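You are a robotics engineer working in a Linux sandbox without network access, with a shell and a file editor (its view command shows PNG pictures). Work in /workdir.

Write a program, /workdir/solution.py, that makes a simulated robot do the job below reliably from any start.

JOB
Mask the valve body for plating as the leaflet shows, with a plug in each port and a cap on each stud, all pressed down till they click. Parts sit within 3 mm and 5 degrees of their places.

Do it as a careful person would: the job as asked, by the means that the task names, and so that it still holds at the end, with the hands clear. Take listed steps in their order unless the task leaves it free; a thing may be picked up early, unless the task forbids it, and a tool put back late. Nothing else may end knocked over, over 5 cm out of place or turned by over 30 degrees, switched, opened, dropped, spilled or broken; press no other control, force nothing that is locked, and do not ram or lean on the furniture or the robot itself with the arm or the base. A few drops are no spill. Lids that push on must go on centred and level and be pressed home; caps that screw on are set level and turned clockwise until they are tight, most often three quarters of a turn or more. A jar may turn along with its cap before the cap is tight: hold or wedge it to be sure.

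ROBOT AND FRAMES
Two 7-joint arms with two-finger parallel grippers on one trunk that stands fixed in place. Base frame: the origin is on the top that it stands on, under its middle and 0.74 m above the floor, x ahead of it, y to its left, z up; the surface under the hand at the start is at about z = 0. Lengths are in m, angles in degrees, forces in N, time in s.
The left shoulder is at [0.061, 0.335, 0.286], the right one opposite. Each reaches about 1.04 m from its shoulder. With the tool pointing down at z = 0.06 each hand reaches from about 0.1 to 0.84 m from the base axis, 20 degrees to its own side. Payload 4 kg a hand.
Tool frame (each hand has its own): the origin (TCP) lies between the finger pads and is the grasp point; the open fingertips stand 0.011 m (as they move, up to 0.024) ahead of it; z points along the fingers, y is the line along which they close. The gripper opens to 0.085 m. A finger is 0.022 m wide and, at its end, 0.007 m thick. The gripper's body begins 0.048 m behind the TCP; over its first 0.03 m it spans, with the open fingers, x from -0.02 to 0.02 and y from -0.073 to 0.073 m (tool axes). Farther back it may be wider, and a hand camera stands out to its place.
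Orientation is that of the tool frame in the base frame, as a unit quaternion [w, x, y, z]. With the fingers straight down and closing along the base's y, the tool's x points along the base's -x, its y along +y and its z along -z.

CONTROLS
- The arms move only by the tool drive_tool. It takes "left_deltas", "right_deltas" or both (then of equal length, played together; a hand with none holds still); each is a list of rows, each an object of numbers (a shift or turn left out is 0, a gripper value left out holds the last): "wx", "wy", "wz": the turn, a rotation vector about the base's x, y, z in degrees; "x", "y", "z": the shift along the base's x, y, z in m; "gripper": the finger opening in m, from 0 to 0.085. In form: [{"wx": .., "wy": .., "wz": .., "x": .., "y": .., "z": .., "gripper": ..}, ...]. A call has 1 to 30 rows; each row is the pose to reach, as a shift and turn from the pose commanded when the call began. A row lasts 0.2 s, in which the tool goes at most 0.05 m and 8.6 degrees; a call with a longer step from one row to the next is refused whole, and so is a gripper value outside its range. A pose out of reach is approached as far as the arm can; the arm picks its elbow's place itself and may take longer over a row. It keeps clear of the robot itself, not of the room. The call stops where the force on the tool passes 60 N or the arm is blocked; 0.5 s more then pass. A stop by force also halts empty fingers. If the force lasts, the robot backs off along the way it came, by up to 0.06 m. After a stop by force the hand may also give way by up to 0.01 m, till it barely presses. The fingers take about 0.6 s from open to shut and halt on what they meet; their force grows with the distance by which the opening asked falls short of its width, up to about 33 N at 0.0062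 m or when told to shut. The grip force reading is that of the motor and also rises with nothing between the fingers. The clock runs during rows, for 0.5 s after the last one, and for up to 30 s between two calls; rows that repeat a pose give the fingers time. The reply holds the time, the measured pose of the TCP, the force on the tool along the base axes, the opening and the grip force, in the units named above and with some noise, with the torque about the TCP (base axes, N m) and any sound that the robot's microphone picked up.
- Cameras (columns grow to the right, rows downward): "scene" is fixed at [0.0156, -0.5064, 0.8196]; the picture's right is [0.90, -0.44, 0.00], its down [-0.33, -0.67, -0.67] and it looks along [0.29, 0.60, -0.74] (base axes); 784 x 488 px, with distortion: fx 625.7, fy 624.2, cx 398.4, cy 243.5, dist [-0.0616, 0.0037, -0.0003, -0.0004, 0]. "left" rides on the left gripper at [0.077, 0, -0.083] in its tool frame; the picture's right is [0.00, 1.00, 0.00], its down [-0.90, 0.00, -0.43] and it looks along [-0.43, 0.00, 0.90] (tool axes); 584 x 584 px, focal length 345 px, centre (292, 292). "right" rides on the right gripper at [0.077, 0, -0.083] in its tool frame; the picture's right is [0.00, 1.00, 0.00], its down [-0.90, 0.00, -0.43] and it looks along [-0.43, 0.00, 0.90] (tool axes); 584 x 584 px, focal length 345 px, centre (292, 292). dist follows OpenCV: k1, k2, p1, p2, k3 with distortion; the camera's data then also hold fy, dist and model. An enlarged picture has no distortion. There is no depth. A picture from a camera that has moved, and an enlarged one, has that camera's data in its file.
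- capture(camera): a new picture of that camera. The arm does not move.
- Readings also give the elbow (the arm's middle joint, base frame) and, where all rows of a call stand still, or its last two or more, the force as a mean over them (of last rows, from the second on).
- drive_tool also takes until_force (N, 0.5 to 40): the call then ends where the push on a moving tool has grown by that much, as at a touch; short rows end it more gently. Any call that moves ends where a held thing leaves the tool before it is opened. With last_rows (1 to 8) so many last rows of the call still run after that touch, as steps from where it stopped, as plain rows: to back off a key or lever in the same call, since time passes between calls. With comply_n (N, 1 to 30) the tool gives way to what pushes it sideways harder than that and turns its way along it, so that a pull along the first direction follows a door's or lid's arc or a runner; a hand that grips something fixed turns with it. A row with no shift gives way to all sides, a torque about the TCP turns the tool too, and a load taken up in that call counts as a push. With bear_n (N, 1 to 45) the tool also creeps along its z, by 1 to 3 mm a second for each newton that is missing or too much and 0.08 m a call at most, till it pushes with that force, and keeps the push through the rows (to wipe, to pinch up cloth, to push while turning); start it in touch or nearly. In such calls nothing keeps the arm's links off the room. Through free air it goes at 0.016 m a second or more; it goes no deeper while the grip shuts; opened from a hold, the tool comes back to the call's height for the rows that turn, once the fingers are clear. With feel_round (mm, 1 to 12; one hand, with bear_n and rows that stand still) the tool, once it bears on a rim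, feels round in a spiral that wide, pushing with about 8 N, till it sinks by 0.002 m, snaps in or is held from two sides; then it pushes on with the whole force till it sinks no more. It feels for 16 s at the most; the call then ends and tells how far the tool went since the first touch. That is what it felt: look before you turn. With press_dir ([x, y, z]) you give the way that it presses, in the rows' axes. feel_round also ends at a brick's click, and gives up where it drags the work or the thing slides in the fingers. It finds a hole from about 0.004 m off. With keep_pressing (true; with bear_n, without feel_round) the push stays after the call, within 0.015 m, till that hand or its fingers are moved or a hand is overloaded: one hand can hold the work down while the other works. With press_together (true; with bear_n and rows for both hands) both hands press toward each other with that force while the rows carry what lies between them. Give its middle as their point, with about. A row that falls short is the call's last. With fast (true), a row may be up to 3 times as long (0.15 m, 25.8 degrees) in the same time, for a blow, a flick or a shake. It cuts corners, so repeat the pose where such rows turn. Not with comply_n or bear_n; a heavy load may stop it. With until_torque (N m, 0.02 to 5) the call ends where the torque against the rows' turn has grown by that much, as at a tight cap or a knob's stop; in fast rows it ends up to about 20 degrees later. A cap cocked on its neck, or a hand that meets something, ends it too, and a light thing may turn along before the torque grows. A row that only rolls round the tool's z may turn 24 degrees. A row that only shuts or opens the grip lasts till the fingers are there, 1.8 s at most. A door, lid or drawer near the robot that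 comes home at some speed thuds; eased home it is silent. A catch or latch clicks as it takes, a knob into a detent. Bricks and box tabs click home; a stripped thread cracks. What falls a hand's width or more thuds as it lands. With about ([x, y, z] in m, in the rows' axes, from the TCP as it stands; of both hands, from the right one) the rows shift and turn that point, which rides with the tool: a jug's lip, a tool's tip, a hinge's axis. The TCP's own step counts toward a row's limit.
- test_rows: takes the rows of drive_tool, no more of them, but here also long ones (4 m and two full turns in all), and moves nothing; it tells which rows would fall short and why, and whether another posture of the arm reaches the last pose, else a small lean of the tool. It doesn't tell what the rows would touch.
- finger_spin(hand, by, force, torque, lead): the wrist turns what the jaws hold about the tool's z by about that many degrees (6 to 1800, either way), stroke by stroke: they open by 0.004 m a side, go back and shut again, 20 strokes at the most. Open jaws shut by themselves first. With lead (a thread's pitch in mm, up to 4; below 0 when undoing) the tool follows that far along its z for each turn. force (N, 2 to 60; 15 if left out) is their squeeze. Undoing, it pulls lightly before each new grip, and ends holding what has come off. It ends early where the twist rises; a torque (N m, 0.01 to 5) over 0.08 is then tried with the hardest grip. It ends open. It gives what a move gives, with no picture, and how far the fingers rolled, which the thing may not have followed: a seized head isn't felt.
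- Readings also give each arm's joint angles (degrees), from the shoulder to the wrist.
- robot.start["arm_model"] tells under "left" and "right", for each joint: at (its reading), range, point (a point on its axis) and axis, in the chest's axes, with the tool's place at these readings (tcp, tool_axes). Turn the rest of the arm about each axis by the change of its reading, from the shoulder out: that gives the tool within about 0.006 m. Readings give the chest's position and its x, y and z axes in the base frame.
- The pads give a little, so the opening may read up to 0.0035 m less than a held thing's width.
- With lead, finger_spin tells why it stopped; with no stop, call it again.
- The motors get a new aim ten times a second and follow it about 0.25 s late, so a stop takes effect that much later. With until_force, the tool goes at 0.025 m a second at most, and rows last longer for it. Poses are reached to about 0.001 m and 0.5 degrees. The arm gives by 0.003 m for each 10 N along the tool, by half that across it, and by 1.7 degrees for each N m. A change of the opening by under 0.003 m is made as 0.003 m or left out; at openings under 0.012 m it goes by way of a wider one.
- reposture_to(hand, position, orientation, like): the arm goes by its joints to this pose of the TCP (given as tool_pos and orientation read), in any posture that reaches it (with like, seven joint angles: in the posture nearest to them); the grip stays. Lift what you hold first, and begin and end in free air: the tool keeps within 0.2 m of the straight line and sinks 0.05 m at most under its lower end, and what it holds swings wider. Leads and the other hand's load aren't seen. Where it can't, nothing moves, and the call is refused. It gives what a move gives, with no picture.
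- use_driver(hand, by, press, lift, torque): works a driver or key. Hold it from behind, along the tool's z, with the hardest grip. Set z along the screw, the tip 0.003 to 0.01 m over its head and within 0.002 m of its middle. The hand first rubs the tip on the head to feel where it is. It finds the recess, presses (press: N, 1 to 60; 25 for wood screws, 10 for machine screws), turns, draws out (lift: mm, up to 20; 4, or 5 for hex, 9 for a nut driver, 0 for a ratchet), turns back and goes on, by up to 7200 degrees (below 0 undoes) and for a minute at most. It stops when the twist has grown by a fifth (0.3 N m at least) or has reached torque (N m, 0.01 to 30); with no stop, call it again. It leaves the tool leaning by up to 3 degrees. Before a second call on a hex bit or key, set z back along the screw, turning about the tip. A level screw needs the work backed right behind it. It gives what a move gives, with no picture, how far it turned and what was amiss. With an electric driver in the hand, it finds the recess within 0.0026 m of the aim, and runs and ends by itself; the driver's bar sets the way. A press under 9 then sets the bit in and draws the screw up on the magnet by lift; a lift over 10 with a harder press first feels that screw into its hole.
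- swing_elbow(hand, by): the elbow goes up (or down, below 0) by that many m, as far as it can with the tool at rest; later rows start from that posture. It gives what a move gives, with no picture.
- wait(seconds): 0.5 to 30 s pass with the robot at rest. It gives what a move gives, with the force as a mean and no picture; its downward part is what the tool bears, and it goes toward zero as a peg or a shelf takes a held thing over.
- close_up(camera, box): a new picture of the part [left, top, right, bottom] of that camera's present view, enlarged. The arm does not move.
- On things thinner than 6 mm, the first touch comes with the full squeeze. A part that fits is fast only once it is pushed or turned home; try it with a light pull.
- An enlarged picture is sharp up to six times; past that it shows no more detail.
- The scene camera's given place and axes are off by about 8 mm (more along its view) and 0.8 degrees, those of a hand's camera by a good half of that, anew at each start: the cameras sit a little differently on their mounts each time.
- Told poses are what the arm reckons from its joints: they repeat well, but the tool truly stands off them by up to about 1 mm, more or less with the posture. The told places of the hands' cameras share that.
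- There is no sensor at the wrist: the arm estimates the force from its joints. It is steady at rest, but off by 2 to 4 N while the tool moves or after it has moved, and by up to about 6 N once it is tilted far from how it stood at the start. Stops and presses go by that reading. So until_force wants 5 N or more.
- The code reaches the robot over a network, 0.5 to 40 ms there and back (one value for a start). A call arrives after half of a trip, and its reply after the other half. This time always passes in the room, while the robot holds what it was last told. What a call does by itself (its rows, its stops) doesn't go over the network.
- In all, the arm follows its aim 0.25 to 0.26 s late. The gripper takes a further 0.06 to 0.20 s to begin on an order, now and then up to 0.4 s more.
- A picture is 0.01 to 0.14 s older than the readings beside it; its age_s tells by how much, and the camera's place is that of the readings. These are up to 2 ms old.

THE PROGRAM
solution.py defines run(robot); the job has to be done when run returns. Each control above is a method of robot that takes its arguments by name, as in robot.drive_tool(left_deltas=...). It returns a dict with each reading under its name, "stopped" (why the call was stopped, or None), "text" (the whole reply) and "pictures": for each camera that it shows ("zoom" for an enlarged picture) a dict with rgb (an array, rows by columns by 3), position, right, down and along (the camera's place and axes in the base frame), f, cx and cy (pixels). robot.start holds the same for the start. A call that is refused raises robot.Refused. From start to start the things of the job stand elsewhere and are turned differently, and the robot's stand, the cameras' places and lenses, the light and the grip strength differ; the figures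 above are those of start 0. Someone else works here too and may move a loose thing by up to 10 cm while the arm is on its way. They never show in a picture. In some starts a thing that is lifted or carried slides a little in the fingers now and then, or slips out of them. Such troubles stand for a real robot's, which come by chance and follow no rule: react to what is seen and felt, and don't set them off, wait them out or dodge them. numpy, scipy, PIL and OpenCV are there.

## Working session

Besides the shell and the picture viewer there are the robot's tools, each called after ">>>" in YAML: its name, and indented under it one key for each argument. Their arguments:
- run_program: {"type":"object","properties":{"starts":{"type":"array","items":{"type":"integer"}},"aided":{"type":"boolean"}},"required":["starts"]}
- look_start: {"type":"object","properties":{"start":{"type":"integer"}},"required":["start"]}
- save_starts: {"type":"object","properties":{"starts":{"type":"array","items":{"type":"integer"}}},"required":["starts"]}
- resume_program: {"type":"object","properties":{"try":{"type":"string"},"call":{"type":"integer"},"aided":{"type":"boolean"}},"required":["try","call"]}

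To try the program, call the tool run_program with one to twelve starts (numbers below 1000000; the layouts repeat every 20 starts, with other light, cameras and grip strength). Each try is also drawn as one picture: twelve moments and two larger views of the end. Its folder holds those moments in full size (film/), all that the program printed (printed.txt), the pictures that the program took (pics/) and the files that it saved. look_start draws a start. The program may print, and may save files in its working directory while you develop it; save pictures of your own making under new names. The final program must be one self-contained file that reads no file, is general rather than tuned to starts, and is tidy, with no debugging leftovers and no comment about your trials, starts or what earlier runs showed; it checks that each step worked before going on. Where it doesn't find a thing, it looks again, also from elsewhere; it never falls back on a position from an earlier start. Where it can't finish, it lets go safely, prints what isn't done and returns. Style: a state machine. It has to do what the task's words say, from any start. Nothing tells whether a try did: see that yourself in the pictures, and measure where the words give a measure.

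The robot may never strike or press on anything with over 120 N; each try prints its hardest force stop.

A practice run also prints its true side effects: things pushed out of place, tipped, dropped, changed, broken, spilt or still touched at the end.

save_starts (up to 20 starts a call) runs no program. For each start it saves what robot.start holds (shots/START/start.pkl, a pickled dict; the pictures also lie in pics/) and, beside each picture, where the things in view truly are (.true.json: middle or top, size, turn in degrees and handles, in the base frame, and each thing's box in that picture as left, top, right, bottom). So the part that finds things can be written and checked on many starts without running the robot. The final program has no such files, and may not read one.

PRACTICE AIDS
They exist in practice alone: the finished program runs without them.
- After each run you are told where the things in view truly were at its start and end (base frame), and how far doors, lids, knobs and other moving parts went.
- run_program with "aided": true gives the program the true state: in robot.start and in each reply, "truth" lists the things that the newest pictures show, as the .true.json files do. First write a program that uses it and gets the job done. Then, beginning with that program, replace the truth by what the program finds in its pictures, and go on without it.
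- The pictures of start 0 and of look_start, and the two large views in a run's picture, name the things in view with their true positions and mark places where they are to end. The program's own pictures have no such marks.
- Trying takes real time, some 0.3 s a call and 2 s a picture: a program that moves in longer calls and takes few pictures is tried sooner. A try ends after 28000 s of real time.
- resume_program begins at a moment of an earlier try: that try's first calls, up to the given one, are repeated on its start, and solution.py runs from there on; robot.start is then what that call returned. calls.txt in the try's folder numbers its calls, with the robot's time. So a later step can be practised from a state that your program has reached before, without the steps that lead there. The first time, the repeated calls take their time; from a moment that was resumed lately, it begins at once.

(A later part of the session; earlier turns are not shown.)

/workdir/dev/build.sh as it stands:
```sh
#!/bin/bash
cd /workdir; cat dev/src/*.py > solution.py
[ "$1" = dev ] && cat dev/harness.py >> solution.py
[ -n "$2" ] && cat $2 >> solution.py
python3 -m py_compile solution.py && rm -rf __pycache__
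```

```bash
cd /workdir && cat dev/src/d_hands.py dev/src/e_plan.py
```

```text
# ---------------------------------------------------------------- the arms

SIDES = {"left": 1, "right": -1}
SHOULDER = np.array([0.06, 0.33, 0.286])
UPPER_ARM, FOREARM, WRIST_LENGTH = 0.42, 0.315, 0.309
JOINT_LIMITS, LEAST_BEND = np.array([172, 124, 172, 144, 172, 115, 170]), 15


class Setback(Exception):
    """A step didn't work out."""


def oriented(yaw, lean=(0, 0, 0)):
    """The axes of a tool that points down, is turned by yaw and then leaned by a rotation vector."""
    return turn(lean) @ turn(yaw * UP) @ DOWN


def looking_from(eye, yaw, tilt):
    """The tool pose that puts the camera there, with the fingers tilted toward the camera's side."""
    axes = turn(yaw * UP) @ oriented(0, [0, tilt, 0])
    return Pose(eye - axes @ CAMERA_MOUNT.at, axes)


def yaw_and_lean(axes):
    hinge = np.cross(-UP, axes[:, 2])
    lean = hinge * angle_between(-UP, axes[:, 2]) / max(np.linalg.norm(hinge), 1e-9)
    return bearing((turn(-lean) @ axes @ DOWN)[:, 0]), lean


class Hand:
    """One arm with its gripper and camera. Both hands share the newest readings.

    barred holds poses that the hand has failed to reach or to grasp from, so as to try others.
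    """

    def __init__(self, robot, name, readings):
        self.robot, self.name, self.side, self.readings = robot, name, SIDES[name], readings
        self.camera = Camera()
        self.other = None
        self.barred = []
        self.heard_click = False

    def read(self, key):
        return self.readings[f"{self.name}_{key}"]

    @property
    def pose(self):
        w, x, y, z = self.read("orientation")
        return Pose(np.array(self.read("tool_pos")), Rotation.from_quat([x, y, z, w]).as_matrix())

    @property
    def width(self):
        return self.read("gripper_width")

    @property
    def holds(self):
        return self.width > 5 * MM and self.read("grasp_force") > 8

    def joints(self, pose):
        """The joint angles that reach a pose with the elbow up."""
        mirror = np.diag([1, self.side, 1])
        wrist = mirror @ pose.backed(WRIST_LENGTH).at - SHOULDER
        bend = np.arccos(np.clip((wrist @ wrist - UPPER_ARM ** 2 - FOREARM ** 2) / (2 * UPPER_ARM * FOREARM), -1, 1))
        lift = np.degrees(np.arctan2(np.hypot(*wrist[:2]), wrist[2])
                          - np.arctan2(FOREARM * np.sin(bend), UPPER_ARM + FOREARM * np.cos(bend)))
        forearm = turn(bearing(wrist) * UP) @ turn([0, lift + np.degrees(bend), 0])
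        tool = forearm.T @ mirror @ pose.axes @ mirror @ turn(180 * UP)
        roll = (bearing(tool[:, 2]) + 90) % 180 - 90
        tool = turn(-roll * UP) @ tool
        pitch = np.degrees(np.arctan2(tool[0, 2], tool[2, 2]))
        return np.array([-bearing(wrist), lift, 0, np.degrees(bend), roll, pitch, bearing(tool[1, 1::-1])])

    def is_in_range(self, pose):
        joints = self.joints(pose)
        return np.all(np.abs(joints) < JOINT_LIMITS) and joints[3] > LEAST_BEND

    def can_reach(self, *poses):
        return all(self.is_in_range(pose) and not any(pose.is_near(barred, 6 * MM, 8) for barred in self.barred)
                   for pose in poses)

    def easy_yaw(self, pose):
        """The yaw at which the last joint is in the middle of its range."""
        return bearing(pose.backed(WRIST_LENGTH).at - SHOULDER * [1, self.side, 1]) + 180 * self.side

    def path(self, ways, step, angle_step):
        """Poses in short steps through the ways, turning so that the last joint keeps in range."""
        at, (yaw, lean) = self.pose.at, yaw_and_lean(self.pose.axes)
        yaw = nearest_turn(yaw, self.easy_yaw(self.pose) - self.side * self.read("joint angles")[6])
        poses = []
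        for way in ways:
            next_yaw, next_lean = yaw_and_lean(way.axes)
            next_yaw = nearest_turn(next_yaw, self.easy_yaw(way))
            swing = np.linalg.norm([*(next_lean - lean), next_yaw - yaw])
            count = int(max(np.linalg.norm(way.at - at) / step, swing / angle_step)) + 1
            poses += [Pose(at + (way.at - at) * share,
                           oriented(yaw + (next_yaw - yaw) * share, lean + (next_lean - lean) * share))
                      for share in np.arange(1, count + 1) / count]
            at, yaw, lean = way.at, next_yaw, next_lean
        return poses

    def deltas(self, poses, start, width=None):
        rows = [dict(zip(("x", "y", "z", "wx", "wy", "wz"), np.r_[
            pose.at - start.at, Rotation.from_matrix(pose.axes @ start.axes.T).as_rotvec(degrees=True)
        ].tolist())) for pose in poses]
        if width is not None:
            rows[0]["gripper"] = float(width)
        return {f"{self.name}_deltas": rows}

    def way_is_open(self, *ways):
        """Whether the robot itself finds the straight lines through these poses within reach."""
        reply = self.robot.test_rows(**self.deltas(self.path(ways, 0.05, 20), self.pose))
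        return "every row is in reach" in reply["text"]

    def drive(self, poses, start, width=None, **options):
        reply = self.robot.drive_tool(**self.deltas(poses, start, width), **options)
        self.readings.update(reply)
        self.heard_click |= any(line.startswith("heard") and ("snap" in line or "click" in line)
                                for line in reply["text"].splitlines())
        return reply

    def go(self, *ways, width=None):
        """Goes along straight lines through free air."""
        poses, start = self.path(ways, 0.04, 7) + [ways[-1]], self.pose
        for first in range(0, len(poses), 30):
            reply = self.drive(poses[first:first + 30], start, width)
            if reply["stopped"] or "out of reach" in reply["text"]:
                self.barred.append(ways[-1])
                raise Setback(f"the {self.name} hand didn't get through: {reply['stopped'] or 'out of reach'}")
            start = poses[first:first + 30][-1]

    def feel_toward(self, goal, step=5 * MM, force=10):
        """Goes slowly toward a pose and stops at a touch; tells whether it touched anything."""
        poses, start = self.path([goal], step, 2) + [goal], self.pose
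        for first in range(0, len(poses), 30):
            if self.drive(poses[first:first + 30], start, until_force=force)["stopped"]:
                return True
            start = poses[first:first + 30][-1]
        return False

    def close_in(self, goal):
        """Goes the last stretch along the fingers, slowly and exactly, with nothing to be touched."""
        for pose in (goal.backed(0.03), goal):
            self.feel_toward(pose)
            if not self.pose.is_near(pose, 2.5 * MM, 3):
                self.barred.append(goal)
                raise Setback(f"something is in the {self.name} hand's way")
            if not self.pose.is_near(pose, 0.8 * MM, 1):
                self.drive([pose] * 2, self.pose)

    def travel(self, goal):
        """Goes by the joints, in hops along the straight line with the elbow up; tells whether it got there."""
        for pose in self.path([goal], 0.3, 120):
            orientation = np.roll(Rotation.from_matrix(pose.axes).as_quat(), 1)
            try:
                reply = self.robot.reposture_to(
                    hand=self.name, position=pose.at.tolist(), orientation=orientation.tolist(),
                    like=np.clip(self.joints(pose), -JOINT_LIMITS, JOINT_LIMITS).tolist())
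            except self.robot.Refused:
                return False
            self.readings.update(reply)
            if reply["stopped"]:
                raise Setback(f"the {self.name} hand was stopped: {reply['stopped']}")
        return True

    def bear_down(self, force, **options):
        self.drive([self.pose] * 8, self.pose, bear_n=force, press_dir=(-UP).tolist(), **options)

    def grip(self, width):
        self.drive([self.pose] * 2, self.pose, width)

    def look(self, at=None, reach=None):
        """A view; with a point, an enlarged one of what lies within reach of it."""
        if at is None:
            picture = self.robot.capture(camera=self.name)["pictures"][self.name]
        else:
            local = (self.pose @ CAMERA_MOUNT @ self.camera.offset).inward(at)
            half = int(np.clip(FOCAL_LENGTH * reach / local[2], 49, PICTURE_SIZE / 2))
            middle = np.clip(PICTURE_SIZE / 2 + FOCAL_LENGTH * local[:2] / local[2], half, PICTURE_SIZE - half)
            frame_box = [int(edge) for edge in (*(middle.round() - half), *(middle.round() + half))]
            picture = self.robot.close_up(camera=self.name, box=frame_box)["pictures"]["zoom"]
        view = View(picture, self.camera, self.pose.at)
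        for hand in (self, self.other):
            if np.linalg.norm(hand.pose.at - self.pose.at) < 0.2:
                view.hide_fingers(hand.pose, hand.width)
        return view


# ---------------------------------------------------------------- planning

APPROACH = 0.18
FLOOR_GAP, GOOD_BITE, FULL_BITE = 2.5 * MM, 3 * MM, 10 * MM
TAKE_GAP, RELEASE_GAP = 7 * MM, 4.5 * MM
# The gap between each open finger and the part, and what a narrow one adds to a grasp's cost.
GAPS = [(6 * MM, 0), (3.5 * MM, 1), (2 * MM, 2.5)]
# How far the hand may lean about its closing line, raising the camera, and what that adds to the cost.
PITCHES = [(0, 0), (12, 1.2), (-12, 1.2), (24, 2.4), (-24, 2.4), (36, 13), (-36, 13), (48, 18)]
# How far the pressing hand may slant about its closing line, where no hand reaches a site upright.
SLANTS = (0, 12)
DETOUR_COST, LEAST_KEPT_MARGIN = 8, 0.25


def offer_pose(side):
    """Where a hand holds a part out to the other: from its own side, with the part's front end down."""
    lean = turn([0, 15, 0]) @ turn([25 * side, 0, 0])
    return Pose(np.array([0.3, 0.06 * side, 0.18]), lean @ frame([0, -side, 0], -UP))


def grip_from_behind(kind, slant, spare=0.0):
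    """A part as the pressing hand holds it, in that hand's frame."""
    fingertips = Pose(tip_ahead(kind.back_width) * UP, turn([0, slant, 0]))
    corner = PAD_HALF_WIDTH * abs(np.sin(np.radians(slant)))
    return Part(kind, fingertips @ Pose((kind.back_grip + corner + spare) * UP, DOWN))


def lies_along(axis):
    """Whether a part with this axis in the tool frame points away from the hand, as it must to be pressed in."""
    return -axis[2] > np.cos(np.radians(15))


def lies_across(axis):
    """Whether a part with this axis in the tool frame has its back end clear of the fingers and the camera."""
    return -axis[0] > np.cos(np.radians(30))


def take_pose(giver, held, width, slant, most_spare=6):
    """Where the other hand can take a held part from behind, in the giver's frame, or None.

    Its fingers may end up to most_spare mm short of their usual place, to keep off the giver's.
    """
    if not lies_across(held.axis):
        return None
    kind, solids = held.kind, HAND_SOLIDS + finger_solids(width, -1) + finger_solids(width, 1)
    for spare in np.arange(most_spare + 1) * MM:
        front = Pose(held.pose.at, frame(held.axis, [0, -giver.side, 0]))
        pose = front @ grip_from_behind(kind, slant, spare).pose.inverse()
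        if all(is_clear(pose, kind.back_width + 2 * gap, solids, 0.5 * MM) for gap in (0, TAKE_GAP)):
            return pose if giver.other.is_in_range(offer_pose(giver.side) @ pose) else None
    return None


def seat_pose(hand, room, site, held, like=None):
    """The tool pose that seats a held part, or None.

    It is turned like the given one, else toward the ports, but swings away from that to keep its margins.
    """
    if angle_between(held.axis, -UP) > 20:
        return None
    front, solids = seated_part(room.valve, site).pose.at, room.solids()
    ports = room.valve.outward(PORT_PLACES.mean(axis=0))
    facing = bearing(ports - front if like is None else like.axes[:, 0])
    opening, least_cost, best = held.kind.back_width + 2 * RELEASE_GAP, np.inf, None
    for swing in sorted(range(-180, 180, 4), key=abs):
        pose = (Pose(front, frame(UP, heading(facing + swing)))
                @ Pose(held.pose.at, frame(held.axis, [1, 0, 0])).inverse())
        if abs(swing) < least_cost and hand.can_reach(pose, pose.raised(0.14)):
            kept = min(kept_margin(pose.raised(height), opening, solids) for height in (0, 0.025, 0.05))
            cost = abs(swing) + 400 * max(0, 1 - kept)
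            if kept > LEAST_KEPT_MARGIN and cost < least_cost:
                least_cost, best = cost, pose
    return best


def find_pressers(hands, room, site):
    """The hands that can seat a site's part, at the least slant at which any can; and that slant."""
    for slant in SLANTS:
        held = grip_from_behind(SITES[site][0], slant)
        pressers = [hand for hand in hands if seat_pose(hand, room, site, held) is not None]
        if pressers:
            return pressers, slant
    return [], 0


@dataclass
class Grasp:
    """width is that of the part between the pads, opening that of the fingers on their way to it."""
    tool: Pose
    width: float
    opening: float
    cost: float
    hand: Hand = None


@dataclass
class Pinch:
    """A place between the pads and the line they close along; they must reach least_bite past it."""
    middle: np.ndarray
    line: np.ndarray
    width: float
    least_bite: float
    cost: float


def pinches(part):
    """The ways to pinch a part: across it, or end to end. Askew is a last resort, as that turns it."""
    if part.stands:
        lines = [heading(angle) for angle in range(0, 180, 15)]
    else:
        lines = [unit(np.cross(UP, part.axis))]
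        for twist in range(-60, 61, 15):
            line = heading(bearing(part.axis) + twist)
            yield Pinch(part.middle, line, np.ptp(np.vstack(part.pieces) @ line), 0, 2 + abs(twist) / 4)
    for (rank, (along, width)), line in product(enumerate(part.kind.waists), lines):
        yield Pinch(part.pose.outward(along * UP), line, width, GOOD_BITE, rank)


def grasps(part):
    """Grasps from above, upright or leaning, that reach well past the part's axis but not the floor."""
    floor = part.lowest + FLOOR_GAP
    for pinch, facing, (pitch, pitch_cost), roll in product(pinches(part), (1, -1), PITCHES, (0, 12, -12)):
        axes = frame(-UP, facing * np.cross(pinch.line, UP)) @ turn([roll, pitch, 0])
        for offset, (gap, gap_cost) in product(np.array([0, 4, -4, 7, -7]) * MM, GAPS):
            opening = pinch.width + 2 * gap
            droop = np.abs(axes[2, :2]) @ [PAD_HALF_WIDTH, opening / 2 + PAD_THICKNESS] + offset * axes[2, 0]
            deepest = min(FULL_BITE, (pinch.middle[2] - floor - droop) / -axes[2, 2])
            cost = pinch.cost + gap_cost + pitch_cost + abs(roll) / 10 + (offset / (5 * MM)) ** 2
            for rank, bite in enumerate(np.arange(deepest, pinch.least_bite, -3 * MM)):
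                tool = Pose(pinch.middle - axes @ [offset, 0, tip_ahead(pinch.width) - bite], axes)
                yield Grasp(tool, pinch.width, opening, cost + 3 * rank + 3 * max(0, GOOD_BITE - bite) / MM)


def best_grasp(part, hands, pressers, slant, obstacles):
    """The roomiest plain grasp, or None. One after which the part must be put down again costs more."""
    def least_cost(grasp):
        axis = part.axis @ grasp.tool.axes
        return grasp.cost + DETOUR_COST * (not lies_along(axis) and not lies_across(axis))

    solids, best = sorted(obstacles, key=lambda solid: solid.distance(part.middle)), None
    for grasp in sorted(grasps(part), key=least_cost):
        tool = grasp.tool
        if best is not None and least_cost(grasp) >= best.cost:
            break
        if not (all(is_clear(tool.backed(distance), grasp.opening, solids) for distance in (0, 0.02, 0.05, 0.1))
                and is_clear(tool, grasp.width + 5 * MM, part.solids) and is_clear(tool, grasp.width, solids)):
            continue
        held = part.moved(tool.inverse())
        tightness = sum(not is_clear(tool, grasp.opening, solids, spare * MM) for spare in (0.5, 1.5, 2.5))
        for rank, hand in enumerate(hands):
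            if hand.can_reach(tool, tool.backed(APPROACH)):
                direct = (hand in pressers and lies_along(held.axis)
                          or hand.other in pressers and take_pose(hand, held, grasp.width, slant, 3) is not None)
                cost = grasp.cost + tightness + 0.5 * rank + DETOUR_COST * (not direct)
                if best is None or cost < best.cost:
                    best = replace(grasp, cost=cost, hand=hand)
    return best


def resting_pose(hand, held, view, solids, attempt):
    """The tool pose that lays a held part on the roomiest piece of table in view, or None.

    Each further attempt turns it another way.
    """
    places = [TABLE_MIDDLE + [x, y, 10 * MM]
              for x, y in product(np.arange(-0.15, 0.13, 0.015), np.arange(-0.24, 0.25, 0.015))]
    places = np.array([place for place in places if view.shows(place + 0.04 * circle(8)).all()]).reshape(-1, 3)
    room_round = np.min([solid.distance(places) for solid in solids], axis=0)
    merits = np.minimum(room_round, 0.06) - 0.05 * np.linalg.norm(places - TABLE_MIDDLE, axis=1)
    tilt = 45 if abs(held.axis[2]) > 0.7 else 0
    lowest_points = np.vstack(held.pieces + [gripper_points(round(hand.width / MM))[0]])
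    swings = np.roll([45, -45, 90, -90, 0, 135, -135], -attempt)
    for place, swing in product(places[np.argsort(-merits)[:np.sum(merits > 0.02)]], swings):
        axes = turn((hand.easy_yaw(Pose(place, DOWN)) + swing) * UP) @ oriented(0, [0, -tilt, 0])
        pose = Pose(np.r_[(place - axes @ held.middle)[:2], 1.5 * MM - (lowest_points @ axes[2]).min()], axes)
        if abs(pose.backed(0.2).at[1]) < 0.25 and hand.can_reach(pose, pose.raised(APPROACH)) and all(
                is_clear(pose.raised(height), hand.width + 2 * TAKE_GAP, solids, 5 * MM) for height in (0, 0.05, 0.1)):
            return pose
    return None
```

```bash
cd /workdir && sed -n 1,260p dev/src/f_job.py
```

```text
# ---------------------------------------------------------------- the job

TRAVEL_HEIGHT, CLEAR_HEIGHT, OVERHEAD, SAFE_TIP_HEIGHT = 0.21, 0.28, 0.4, 78 * MM
# The left camera's places and tilts for a survey; the last ones serve when something is still missing.
SURVEY_EYES = [((0.36, 0.15, 0.45), 20), ((0.13, 0.19, 0.42), 25), ((0.36, 0.4, 0.45), 12), ((0.03, 0.11, 0.45), 25)]
# Swing from the easy yaw, tilt of the fingers, slant of the line of sight, and distance.
CALIBRATION_EYES = [(-90, 25, 0, 0.2), (-90, 0, 17, 0.2), (0, 0, 17, 0.25), (90, 0, 17, 0.2)]
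PRESS_FORCE, TAMP_FORCE = 32, 40
MOST_STEPS, MOST_SETBACKS, MOST_SURVEYS, MOST_PRESSES, MOST_VISITS = 250, 10, 4, 3, 2


class State(Enum):
    START = auto()
    SURVEY = auto()
    CALIBRATE = auto()
    CHOOSE = auto()
    INSPECT = auto()
    PLAN = auto()
    PICK = auto()
    HAND_OVER = auto()
    PUT_DOWN = auto()
    ALIGN = auto()
    PRESS = auto()
    CHECK = auto()
    TAMP = auto()
    RECOVER = auto()
    FINISH = auto()
    END = auto()


@dataclass(eq=False)
class Spot:
    """Where a loose part was seen, and how often a hand has gone there for it."""
    kind: Kind
    place: np.ndarray
    visits: int = 0


@dataclass
class Effort:
    """What the present site has taken so far."""
    setbacks: int = 0
    surveys: int = 0
    put_downs: int = 0
    presses: int = 0
    pressed_home: bool = False


class Job:
    """The state machine. Each state is the method of that name, and returns the next state."""

    def __init__(self, robot):
        readings = dict(robot.start)
        self.troubles = (Setback, robot.Refused, ValueError)    # the last from a fit that has too little to go on
        self.hands = left, right = [Hand(robot, name, readings) for name in SIDES]
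        left.other, right.other = right, left
        self.room, self.effort, self.spots, self.uncalibrated = Room(), Effort(), [], list(self.hands)
        self.hand = left                                # the hand at work
        self.spot = self.part = self.grasp = None       # the part to be picked
        self.views = []                                 # the views of it from above
        self.boards, self.other_parts = [], []          # what lies round it
        self.held = self.held_width = None              # the part in the hand's frame, and its width there
        self.pressers, self.slant = [], 0               # the hands that can seat it, and at what slant
        self.seat = None                                # the pose that does so

    @property
    def site(self):
        return min(set(range(len(SITES))) - self.room.filled)

    @property
    def kind(self):
        return SITES[self.site][0]

    def run(self):
        state, steps = State.START, 0
        while state is not State.END:
            steps += 1
            if steps > MOST_STEPS or self.effort.setbacks >= MOST_SETBACKS:
                state = State.FINISH
            try:
                state = getattr(self, state.name.lower())()
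            except self.troubles as setback:
                print(f"{state.name}: {setback}")
                self.effort.setbacks += 1
                state = State.RECOVER

    # ------------------------------------------------------------ getting about

    def is_free(self, hand, pose):
        return hand.can_reach(pose) and is_clear(pose, hand.width, self.room.solids(), 15 * MM)

    def gets_to(self, hand, goal):
        """Tries to take a hand to a pose in free air, by way of the table's middle if the straight way won't do."""
        if all(self.is_free(hand, pose) for pose in hand.path([goal], 0.06, 40)[:-1]) and hand.travel(goal):
            return True
        hub = Pose(np.array([0.32, 0.16 * hand.side, 0.31]), DOWN)
        if hand.travel(Pose(hub.at, oriented(hand.easy_yaw(hub)))) and hand.travel(goal):
            return True
        hand.barred.append(goal)
        return False

    def bring(self, hand, goal):
        if not self.gets_to(hand, goal):
            raise Setback(f"the {hand.name} hand found no way")

    def withdraw(self, hand):
        """Draws a hand back along its fingers and up to where it may travel; upright, if the wrist needs that."""
        if hand.pose.at[2] < TRAVEL_HEIGHT + 0.05:
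            back = hand.pose.backed(0.07)
            high = back.raised(max(0, TRAVEL_HEIGHT - back.at[2]))
            straightened = Pose(high.at, oriented(yaw_and_lean(high.axes)[0]))
            routes = (ways for ways in ([back, high], [back, straightened]) if hand.way_is_open(*ways))
            hand.go(*next(routes, [straightened]))

    def park(self, hand):
        place = Pose(np.array([0.18, 0.63 * hand.side, 0.34]), DOWN)
        if apart(hand.pose.at, place.at) > 0.02:
            self.bring(hand, Pose(place.at, oriented(hand.easy_yaw(place))))

    def send(self, hand, goal):
        """Makes this the hand at work, with the other one out of its way."""
        self.park(hand.other)
        self.hand = hand
        self.bring(hand, goal)

    def hands_for(self, place):
        """Both hands, first the one on the place's side or, near the middle, the one at work."""
        return sorted(self.hands, key=lambda hand: -hand.side * place[1] - 0.15 * (hand is self.hand))

    # ------------------------------------------------------------ looking

    def look_down_on(self, place, hands):
        """A wide view from above a place; the valve body is followed in it."""
        for pull, hand, swing in product((0, 0.04, 0.08), hands, (0, 60, -60)):
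            eye = np.r_[place[:2], OVERHEAD] + pull * heading(bearing(TABLE_MIDDLE - place))
            pose = looking_from(eye, hand.easy_yaw(Pose(eye, DOWN)) + swing, 12)
            if self.is_free(hand, pose):
                self.send(hand, pose)
                view = hand.look()
                self.room.hide_fixtures(view)
                return view, self.room.spot_valve(view)
        raise Setback("no hand can look down on the place")

    def look_aslant(self, place):
        """An enlarged view of a place from a step aside, where least stands in the line of sight."""
        hand, solids = self.hand, self.room.solids()

        def merit(pose):
            sight = np.linspace(place, pose.outward(CAMERA_MOUNT.at), 40)[3:]
            return min(0.02, *(solid.distance(sight).min() for solid in solids)) - 0.02 * apart(pose.at, TABLE_MIDDLE)

        poses = [pose for pose in map(hand.pose.shifted, 0.1 * circle(8)) if self.is_free(hand, pose)]
        if not poses:
            raise Setback("there is no room for a second look")
        self.bring(hand, max(poses, key=merit))
        return hand.look(place, 0.05)

    def check_hold(self):
        if not self.hand.holds:
            raise Setback(f"the {self.kind.name} has slipped out")

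    def measure_held(self, *lookers):
        """Finds how the part now sits in the fingers; returns the views."""
        hand = self.hand
        self.check_hold()
        expected = self.held.moved(hand.pose).squashed(hand.pose.axes[:, 1], hand.width / self.held_width)
        views = [looker.look(expected.middle, 0.04) for looker in lookers]
        seen = fit_part(expected, views, gripped_like(expected))
        if seen.match < 0.35:
            raise Setback(f"the {self.kind.name} can't be made out in the fingers")
        self.held = seen.moved(hand.pose.inverse())
        return views

    def take_hold(self, hand, part, width):
        """Shuts the fingers on a part and checks that it is between them."""
        hand.grip(0)
        if not (hand.holds and 0.55 * width < hand.width < width + 4 * MM):
            hand.barred.append(hand.pose)
            raise Setback(f"the {hand.name} hand didn't get hold of the {part.kind.name}")
        held = part.moved(hand.pose.inverse())
        self.hand, self.held, self.held_width = hand, held.shifted(held.middle * [0, -1, 0]), width

    # ------------------------------------------------------------ states

    def start(self):
        for hand in sorted(self.hands, key=lambda each: -each.side * each.pose.at[1]):
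            x, y, _ = hand.pose.at
            hand.go(Pose(np.array([min(x, 0.42), y, 0.36]), hand.pose.axes))
            self.park(hand)
        return State.SURVEY

    def survey(self):
        """Looks over the table with both hands for the leaflet, the valve body and the loose parts."""
        room, views = self.room, []
        self.effort.surveys += 1
        if self.effort.surveys > MOST_SURVEYS:
            return State.FINISH
        for hand in (self.hand, self.hand.other):
            for eye, tilt in SURVEY_EYES[:2 if self.effort.surveys == 1 else None]:
                pose = looking_from(np.array(eye) * [1, hand.side, 1], 0, tilt)
                if self.is_free(hand, pose):
                    self.send(hand, pose)
                    hand.grip(FULL_OPENING)
                    views.append(hand.look())
        room.leaflet = find_leaflet(views) or room.leaflet
        room.rectifier = find_rectifier(views) or room.rectifier
        for view in views:
            room.hide_fixtures(view)
        if room.leaflet is None or not any(room.spot_valve(view) for view in views) and room.valve_in_doubt:
            return State.SURVEY
        self.spots = []
        for view, kind in product(views, KINDS):
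            for place in room.spots(view, kind):
                if all(spot.kind is not kind or apart(spot.place, place) > 0.022 for spot in self.spots):
                    self.spots.append(Spot(kind, place))
        return State.CHOOSE

    def calibrate(self):
        """Calibrates a hand's camera from several views of the open ports."""
        hand, sightings = self.hand if self.hand in self.uncalibrated else self.hand.other, []
        hand.camera.offset = Camera().offset
        for swing, tilt, slant, distance in CALIBRATION_EYES:
            target = self.room.valve.at
            yaw = hand.easy_yaw(Pose(target, DOWN)) + hand.side * swing
            sight = turn(yaw * UP) @ turn([0, -slant, 0]) @ UP
            poses = (looking_from(target + sight * (distance + more), yaw, tilt) for more in (0, 0.04, 0.08, 0.12))
            pose = next((pose for pose in poses if self.is_free(hand, pose)), None)
            if pose is not None:
                self.send(hand, pose)
                view = hand.look(target, 0.087)
                if self.room.spot_valve(view):
                    sightings.append((view, self.room.valve))
                else:
                    self.look_down_on(target, [hand])
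        if len(sightings) < 2:
            self.room.valve_in_doubt = True
            raise Setback(f"the {hand.name} hand can't see the valve body from near by")
        valve, error = calibrate_camera(hand.camera, sightings)
        if not error < 0.45 * MM:
            raise Setback("the views of the valve body don't agree")
        self.room.valve = valve
        self.uncalibrated.remove(hand)
        return State.CHOOSE

    def choose(self):
        """Chooses a part for the next site; those near the valve body go first, to make room."""
        if self.room.valve_in_doubt or self.room.leaflet is None:
            return State.SURVEY
        if self.uncalibrated:
            return State.CALIBRATE
        if len(self.room.filled) == len(SITES):
            return State.FINISH
        spots = [spot for spot in self.spots if spot.kind is self.kind and spot.visits < MOST_VISITS]
        if not spots:
            return State.SURVEY
        self.spot = min(spots, key=lambda spot: (spot.visits, apart(spot.place, self.room.valve.at)))
        self.spot.visits += 1
        return State.INSPECT
```

```bash
cd /workdir && sed -n 260,500p dev/src/f_job.py
```

```text
    def inspect(self):
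        """Finds the chosen part's exact pose, and what lies round it."""
        spot = self.spot
        for _ in range(3):
            wide, _ = self.look_down_on(spot.place, self.hands_for(spot.place))
            places = [place for place in self.room.spots(wide, spot.kind) if apart(place, spot.place) < 0.14]
            if not places:
                self.spots.remove(spot)
                return State.CHOOSE
            before, spot.place = spot.place, min(places, key=lambda place: apart(place, spot.place))
            if apart(before, spot.place) < 0.03:
                break
        self.views = [self.hand.look(spot.place, 0.05)]
        self.part = find_part(spot.kind, self.views[0], self.look_aslant(spot.place), spot.place)
        if self.part.match < 0.58:
            return State.CHOOSE
        self.boards, self.other_parts = self.room.boards(wide, self.part), self.room.other_parts(wide, self.part)
        return State.PLAN

    def plan(self):
        """Plans the grasp; where nothing else will do, the fingers may nudge other loose parts."""
        self.pressers, self.slant = find_pressers(self.hands, self.room, self.site)
        if not self.pressers:
            self.room.valve_in_doubt = True
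            raise Setback(f"no hand reaches the {self.kind.name}'s site")
        hands, solids = self.hands_for(self.part.middle), self.room.solids() + self.boards
        self.grasp = best_grasp(self.part, hands, self.pressers, self.slant, solids + self.other_parts)
        if self.grasp is None and self.spot.visits > 1:
            self.grasp = best_grasp(self.part, hands, self.pressers, self.slant, solids)
        return State.CHOOSE if self.grasp is None else State.PICK

    def pick(self):
        """Takes the part, after a last look from just above it."""
        hand, tool, part = self.grasp.hand, self.grasp.tool, self.part
        self.send(hand, tool.backed(APPROACH))
        if not hand.way_is_open(tool):
            hand.barred.append(tool)
            return State.PLAN
        hand.go(tool.backed(max(0.04, SAFE_TIP_HEIGHT - part.lowest)), width=self.grasp.opening)
        self.views.append(hand.look(part.middle, 0.04))
        seen = fit_part(part, self.views[-1:], as_high_as(part))
        if seen.match < 0.25 or apart(seen.middle, part.middle) > 4 * MM or angle_between(seen.axis, part.axis) > 8:
            raise Setback(f"the {part.kind.name} isn't where it was")
        if part.kind is CAP and not faces_right_way(part, self.views):
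            hand.go(tool.backed(APPROACH))
            self.part = part.turned_round()
            return State.PLAN
        tool = tool.shifted(seen.middle - part.middle)
        hand.close_in(tool)
        self.take_hold(hand, seen, self.grasp.width)
        self.spots.remove(self.spot)
        self.effort.surveys = 0
        hand.feel_toward(tool.backed(0.03), force=15)
        hand.go(tool.backed(APPROACH))
        self.check_hold()
        if seat_pose(hand, self.room, self.site, self.held) is not None:
            return State.ALIGN
        if hand.other in self.pressers and take_pose(hand, self.held, hand.width, self.slant) is not None:
            return State.HAND_OVER
        return State.PUT_DOWN

    def hand_over(self):
        """The other hand takes the part from behind, with both cameras on it."""
        giver, taker, kind = self.hand, self.hand.other, self.kind

        def taking():
            pose = take_pose(giver, self.held, giver.width, self.slant)
            if pose is None:
                raise Setback(f"the {kind.name} sits too badly in the fingers to be handed over")
            return giver.pose @ pose

        self.bring(giver, offer_pose(giver.side).backed(0.06))
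        giver.go(offer_pose(giver.side))
        self.bring(taker, taking().backed(0.14))
        taker.go(taking().backed(0.045), width=kind.back_width + 2 * TAKE_GAP)
        _, from_behind = self.measure_held(giver, taker)
        if kind is CAP and shows_bore(self.held.moved(giver.pose), from_behind):
            raise Setback("the cap is held by its closed end")
        taker.close_in(taking())
        opening = self.held_width + 2 * TAKE_GAP
        self.take_hold(taker, self.held.moved(giver.pose), kind.back_width)
        giver.grip(opening)
        giver.go(giver.pose.backed(0.04))
        self.measure_held(giver, taker)
        self.withdraw(giver)
        self.park(giver)
        self.effort.presses = 0
        return State.ALIGN

    def put_down(self):
        """Lays the part on a free piece of table, from where it can be taken the right way."""
        hand, room = self.hand, self.room
        view, _ = self.look_down_on(TABLE_MIDDLE, [hand])
        part = self.held.moved(hand.pose)
        solids = room.solids() + room.boards(view, part) + room.other_parts(view, part)
        pose = resting_pose(hand, self.held, view, solids, self.effort.put_downs)
        self.effort.put_downs += 1
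        if pose is None:
            raise Setback("there is no room to put the part down")
        self.bring(hand, pose.raised(APPROACH))
        hand.go(pose.raised(SAFE_TIP_HEIGHT))
        self.check_hold()
        hand.feel_toward(pose, force=8)
        hand.grip(self.held_width + 2 * TAKE_GAP)
        self.spots.append(Spot(self.held.kind, hand.pose.outward(self.held.middle)))
        self.held = None
        self.withdraw(hand)
        return State.CHOOSE if self.effort.put_downs < MOST_SETBACKS else State.FINISH

    def align(self):
        """Hovers over the site, and measures the valve body and the part from there."""
        hand, room = self.hand, self.room
        hover = SAFE_TIP_HEIGHT - VALVE_TOP + self.kind.sunk

        def seating(like=None):
            pose = seat_pose(hand, room, self.site, self.held, like)
            if pose is None:
                raise Setback(f"the {hand.name} hand can't set the {self.kind.name} in")
            return pose

        self.seat = seating()
        for _ in range(3):
            planned = self.seat
            if not self.gets_to(hand, planned.raised(0.14)):
                return State.ALIGN
            hand.go(planned.raised(hover))
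            if room.measure_valve(hand.look(room.valve.at, 0.075), room.filled):
                self.measure_held(hand)
                self.seat = seating(planned)
                if self.seat.is_near(planned, 12 * MM, 12):
                    return State.PRESS
                self.withdraw(hand)
            else:
                self.withdraw(hand)
                room.valve_in_doubt = True
                if not any(self.look_down_on(place, [hand])[1] for place in (room.valve.at, TABLE_MIDDLE)):
                    break
                self.seat = seating()
        raise Setback("the valve body can't be made out")

    def press(self):
        """Sets the part in, feeling for the way if it meets a rim, and presses till it clicks."""
        hand, kind, seat = self.hand, self.kind, self.seat

        def on_rim():
            return hand.pose.at[2] - seat.at[2] > 0.6 * kind.stroke

        self.effort.presses += 1
        hand.heard_click = False
        hand.feel_toward(seat.raised(kind.stroke + 6 * MM))
        touched = hand.feel_toward(seat.raised(-6 * MM), step=1.5 * MM, force=8)
        if touched and on_rim():
            hand.bear_down(PRESS_FORCE, feel_round=4)
        if not touched or on_rim():
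            if self.effort.presses >= MOST_PRESSES:
                raise Setback(f"the {kind.name} doesn't go in")
            self.withdraw(hand)
            return State.ALIGN
        hand.bear_down(PRESS_FORCE)
        self.effort.pressed_home = hand.heard_click
        hand.grip(kind.back_width + 2 * RELEASE_GAP)
        self.held = None
        self.withdraw(hand)
        return State.CHECK

    def check(self):
        """Looks whether the part is in its site, and whether the earlier ones still are."""
        room, site = self.room, self.site
        view = self.hand.look(room.valve.at, 0.09)
        if not room.measure_valve(view, room.filled | {site}):
            self.look_down_on(room.valve.at, self.hands_for(room.valve.at))
            view = self.hand.look(room.valve.at, 0.09)
            room.measure_valve(view, room.filled | {site})
        shares = {each: covered(view, room.valve, each) for each in room.filled | {site}}
        missing = {each for each, share in shares.items() if share is not None and share < 0.3}
        if not self.effort.pressed_home:
            if stands_in_site(view, room.valve, site):
                return State.TAMP
            missing.add(site)
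        room.filled = set(shares) - missing
        if missing:
            self.spots = []
            raise Setback("a part isn't in its site")
        self.effort = Effort()
        for hand in self.hands:
            hand.barred.clear()
        return State.CHOOSE

    def tamp(self):
        """Presses a part that stands in its site, but hasn't clicked, with the shut fingertips."""
        on_top = Part(self.kind, Pose((tip_ahead(0) + self.kind.length) * UP, DOWN))
        for hand in (self.hand, self.hand.other):
            pose = seat_pose(hand, self.room, self.site, on_top)
            if pose is not None:
                self.send(hand, pose.raised(0.12))
                hand.heard_click = False
                hand.go(pose.raised(0.03), width=0)
                hand.feel_toward(pose.raised(-4 * MM), step=2 * MM, force=8)
                hand.bear_down(TAMP_FORCE)
                self.effort.pressed_home = hand.heard_click or abs(hand.pose.at[2] - pose.at[2]) < 2.5 * MM
                self.withdraw(hand)
                if self.effort.pressed_home:
                    return State.CHECK
        raise Setback(f"the {self.kind.name} doesn't click")

    def recover(self):
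        """Gets both hands into free air, and goes on from what is then in them."""
        hand, lost = self.hand, self.held is not None and not self.hand.holds
        if lost:
            self.held, self.spots, self.effort.pressed_home = None, [], False
        over_site = lost and apart(hand.pose.at, seated_part(self.room.valve, self.site).middle) < 0.03
        for each in (hand.other, hand):
            if each.holds and (each is not hand or self.held is None):
                each.grip(min(each.width + 2 * TAKE_GAP, FULL_OPENING))
            self.withdraw(each)
        if self.held is not None:
            return State.PUT_DOWN
        return State.CHECK if over_site else State.CHOOSE

    def finish(self):
        """Sets down what is still held, takes both hands clear and tells what isn't done."""
        for hand in (self.hand.other, self.hand):
            try:
                if hand.holds:
                    hand.feel_toward(hand.pose.raised(-hand.pose.at[2]), force=8)
                    hand.grip(min(hand.width + 2 * TAKE_GAP, FULL_OPENING))
                self.withdraw(hand)
                hand.go(hand.pose.raised(max(0, CLEAR_HEIGHT - hand.pose.at[2])))
            except self.troubles as setback:
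                print(f"FINISH: {setback}")
        undone = [kind.name for site, (kind, _) in enumerate(SITES) if site not in self.room.filled]
        print(f"Not done: {', '.join(undone)}." if undone else "The valve body is masked.")
        return State.END


def run(robot):
    Job(robot).run()
```

```bash
cd /workdir && dev/build.sh && cp solution.py dev/final_024.py && cp -r dev/src dev/src_024 && md5sum solution.py && awk 'length>120' solution.py | wc -l && grep -n -i -E "harness|truth|open\(|pickle|debug|trial" solution.py; python3 -m pyflakes solution.py 2>/dev/null
```

```text
563cf04db7a31cae71919bb7111a3654  solution.py
0
948:    def way_is_open(self, *ways):
1318:            routes = (ways for ways in ([back, high], [back, straightened]) if hand.way_is_open(*ways))
1501:        if not hand.way_is_open(tool):
```

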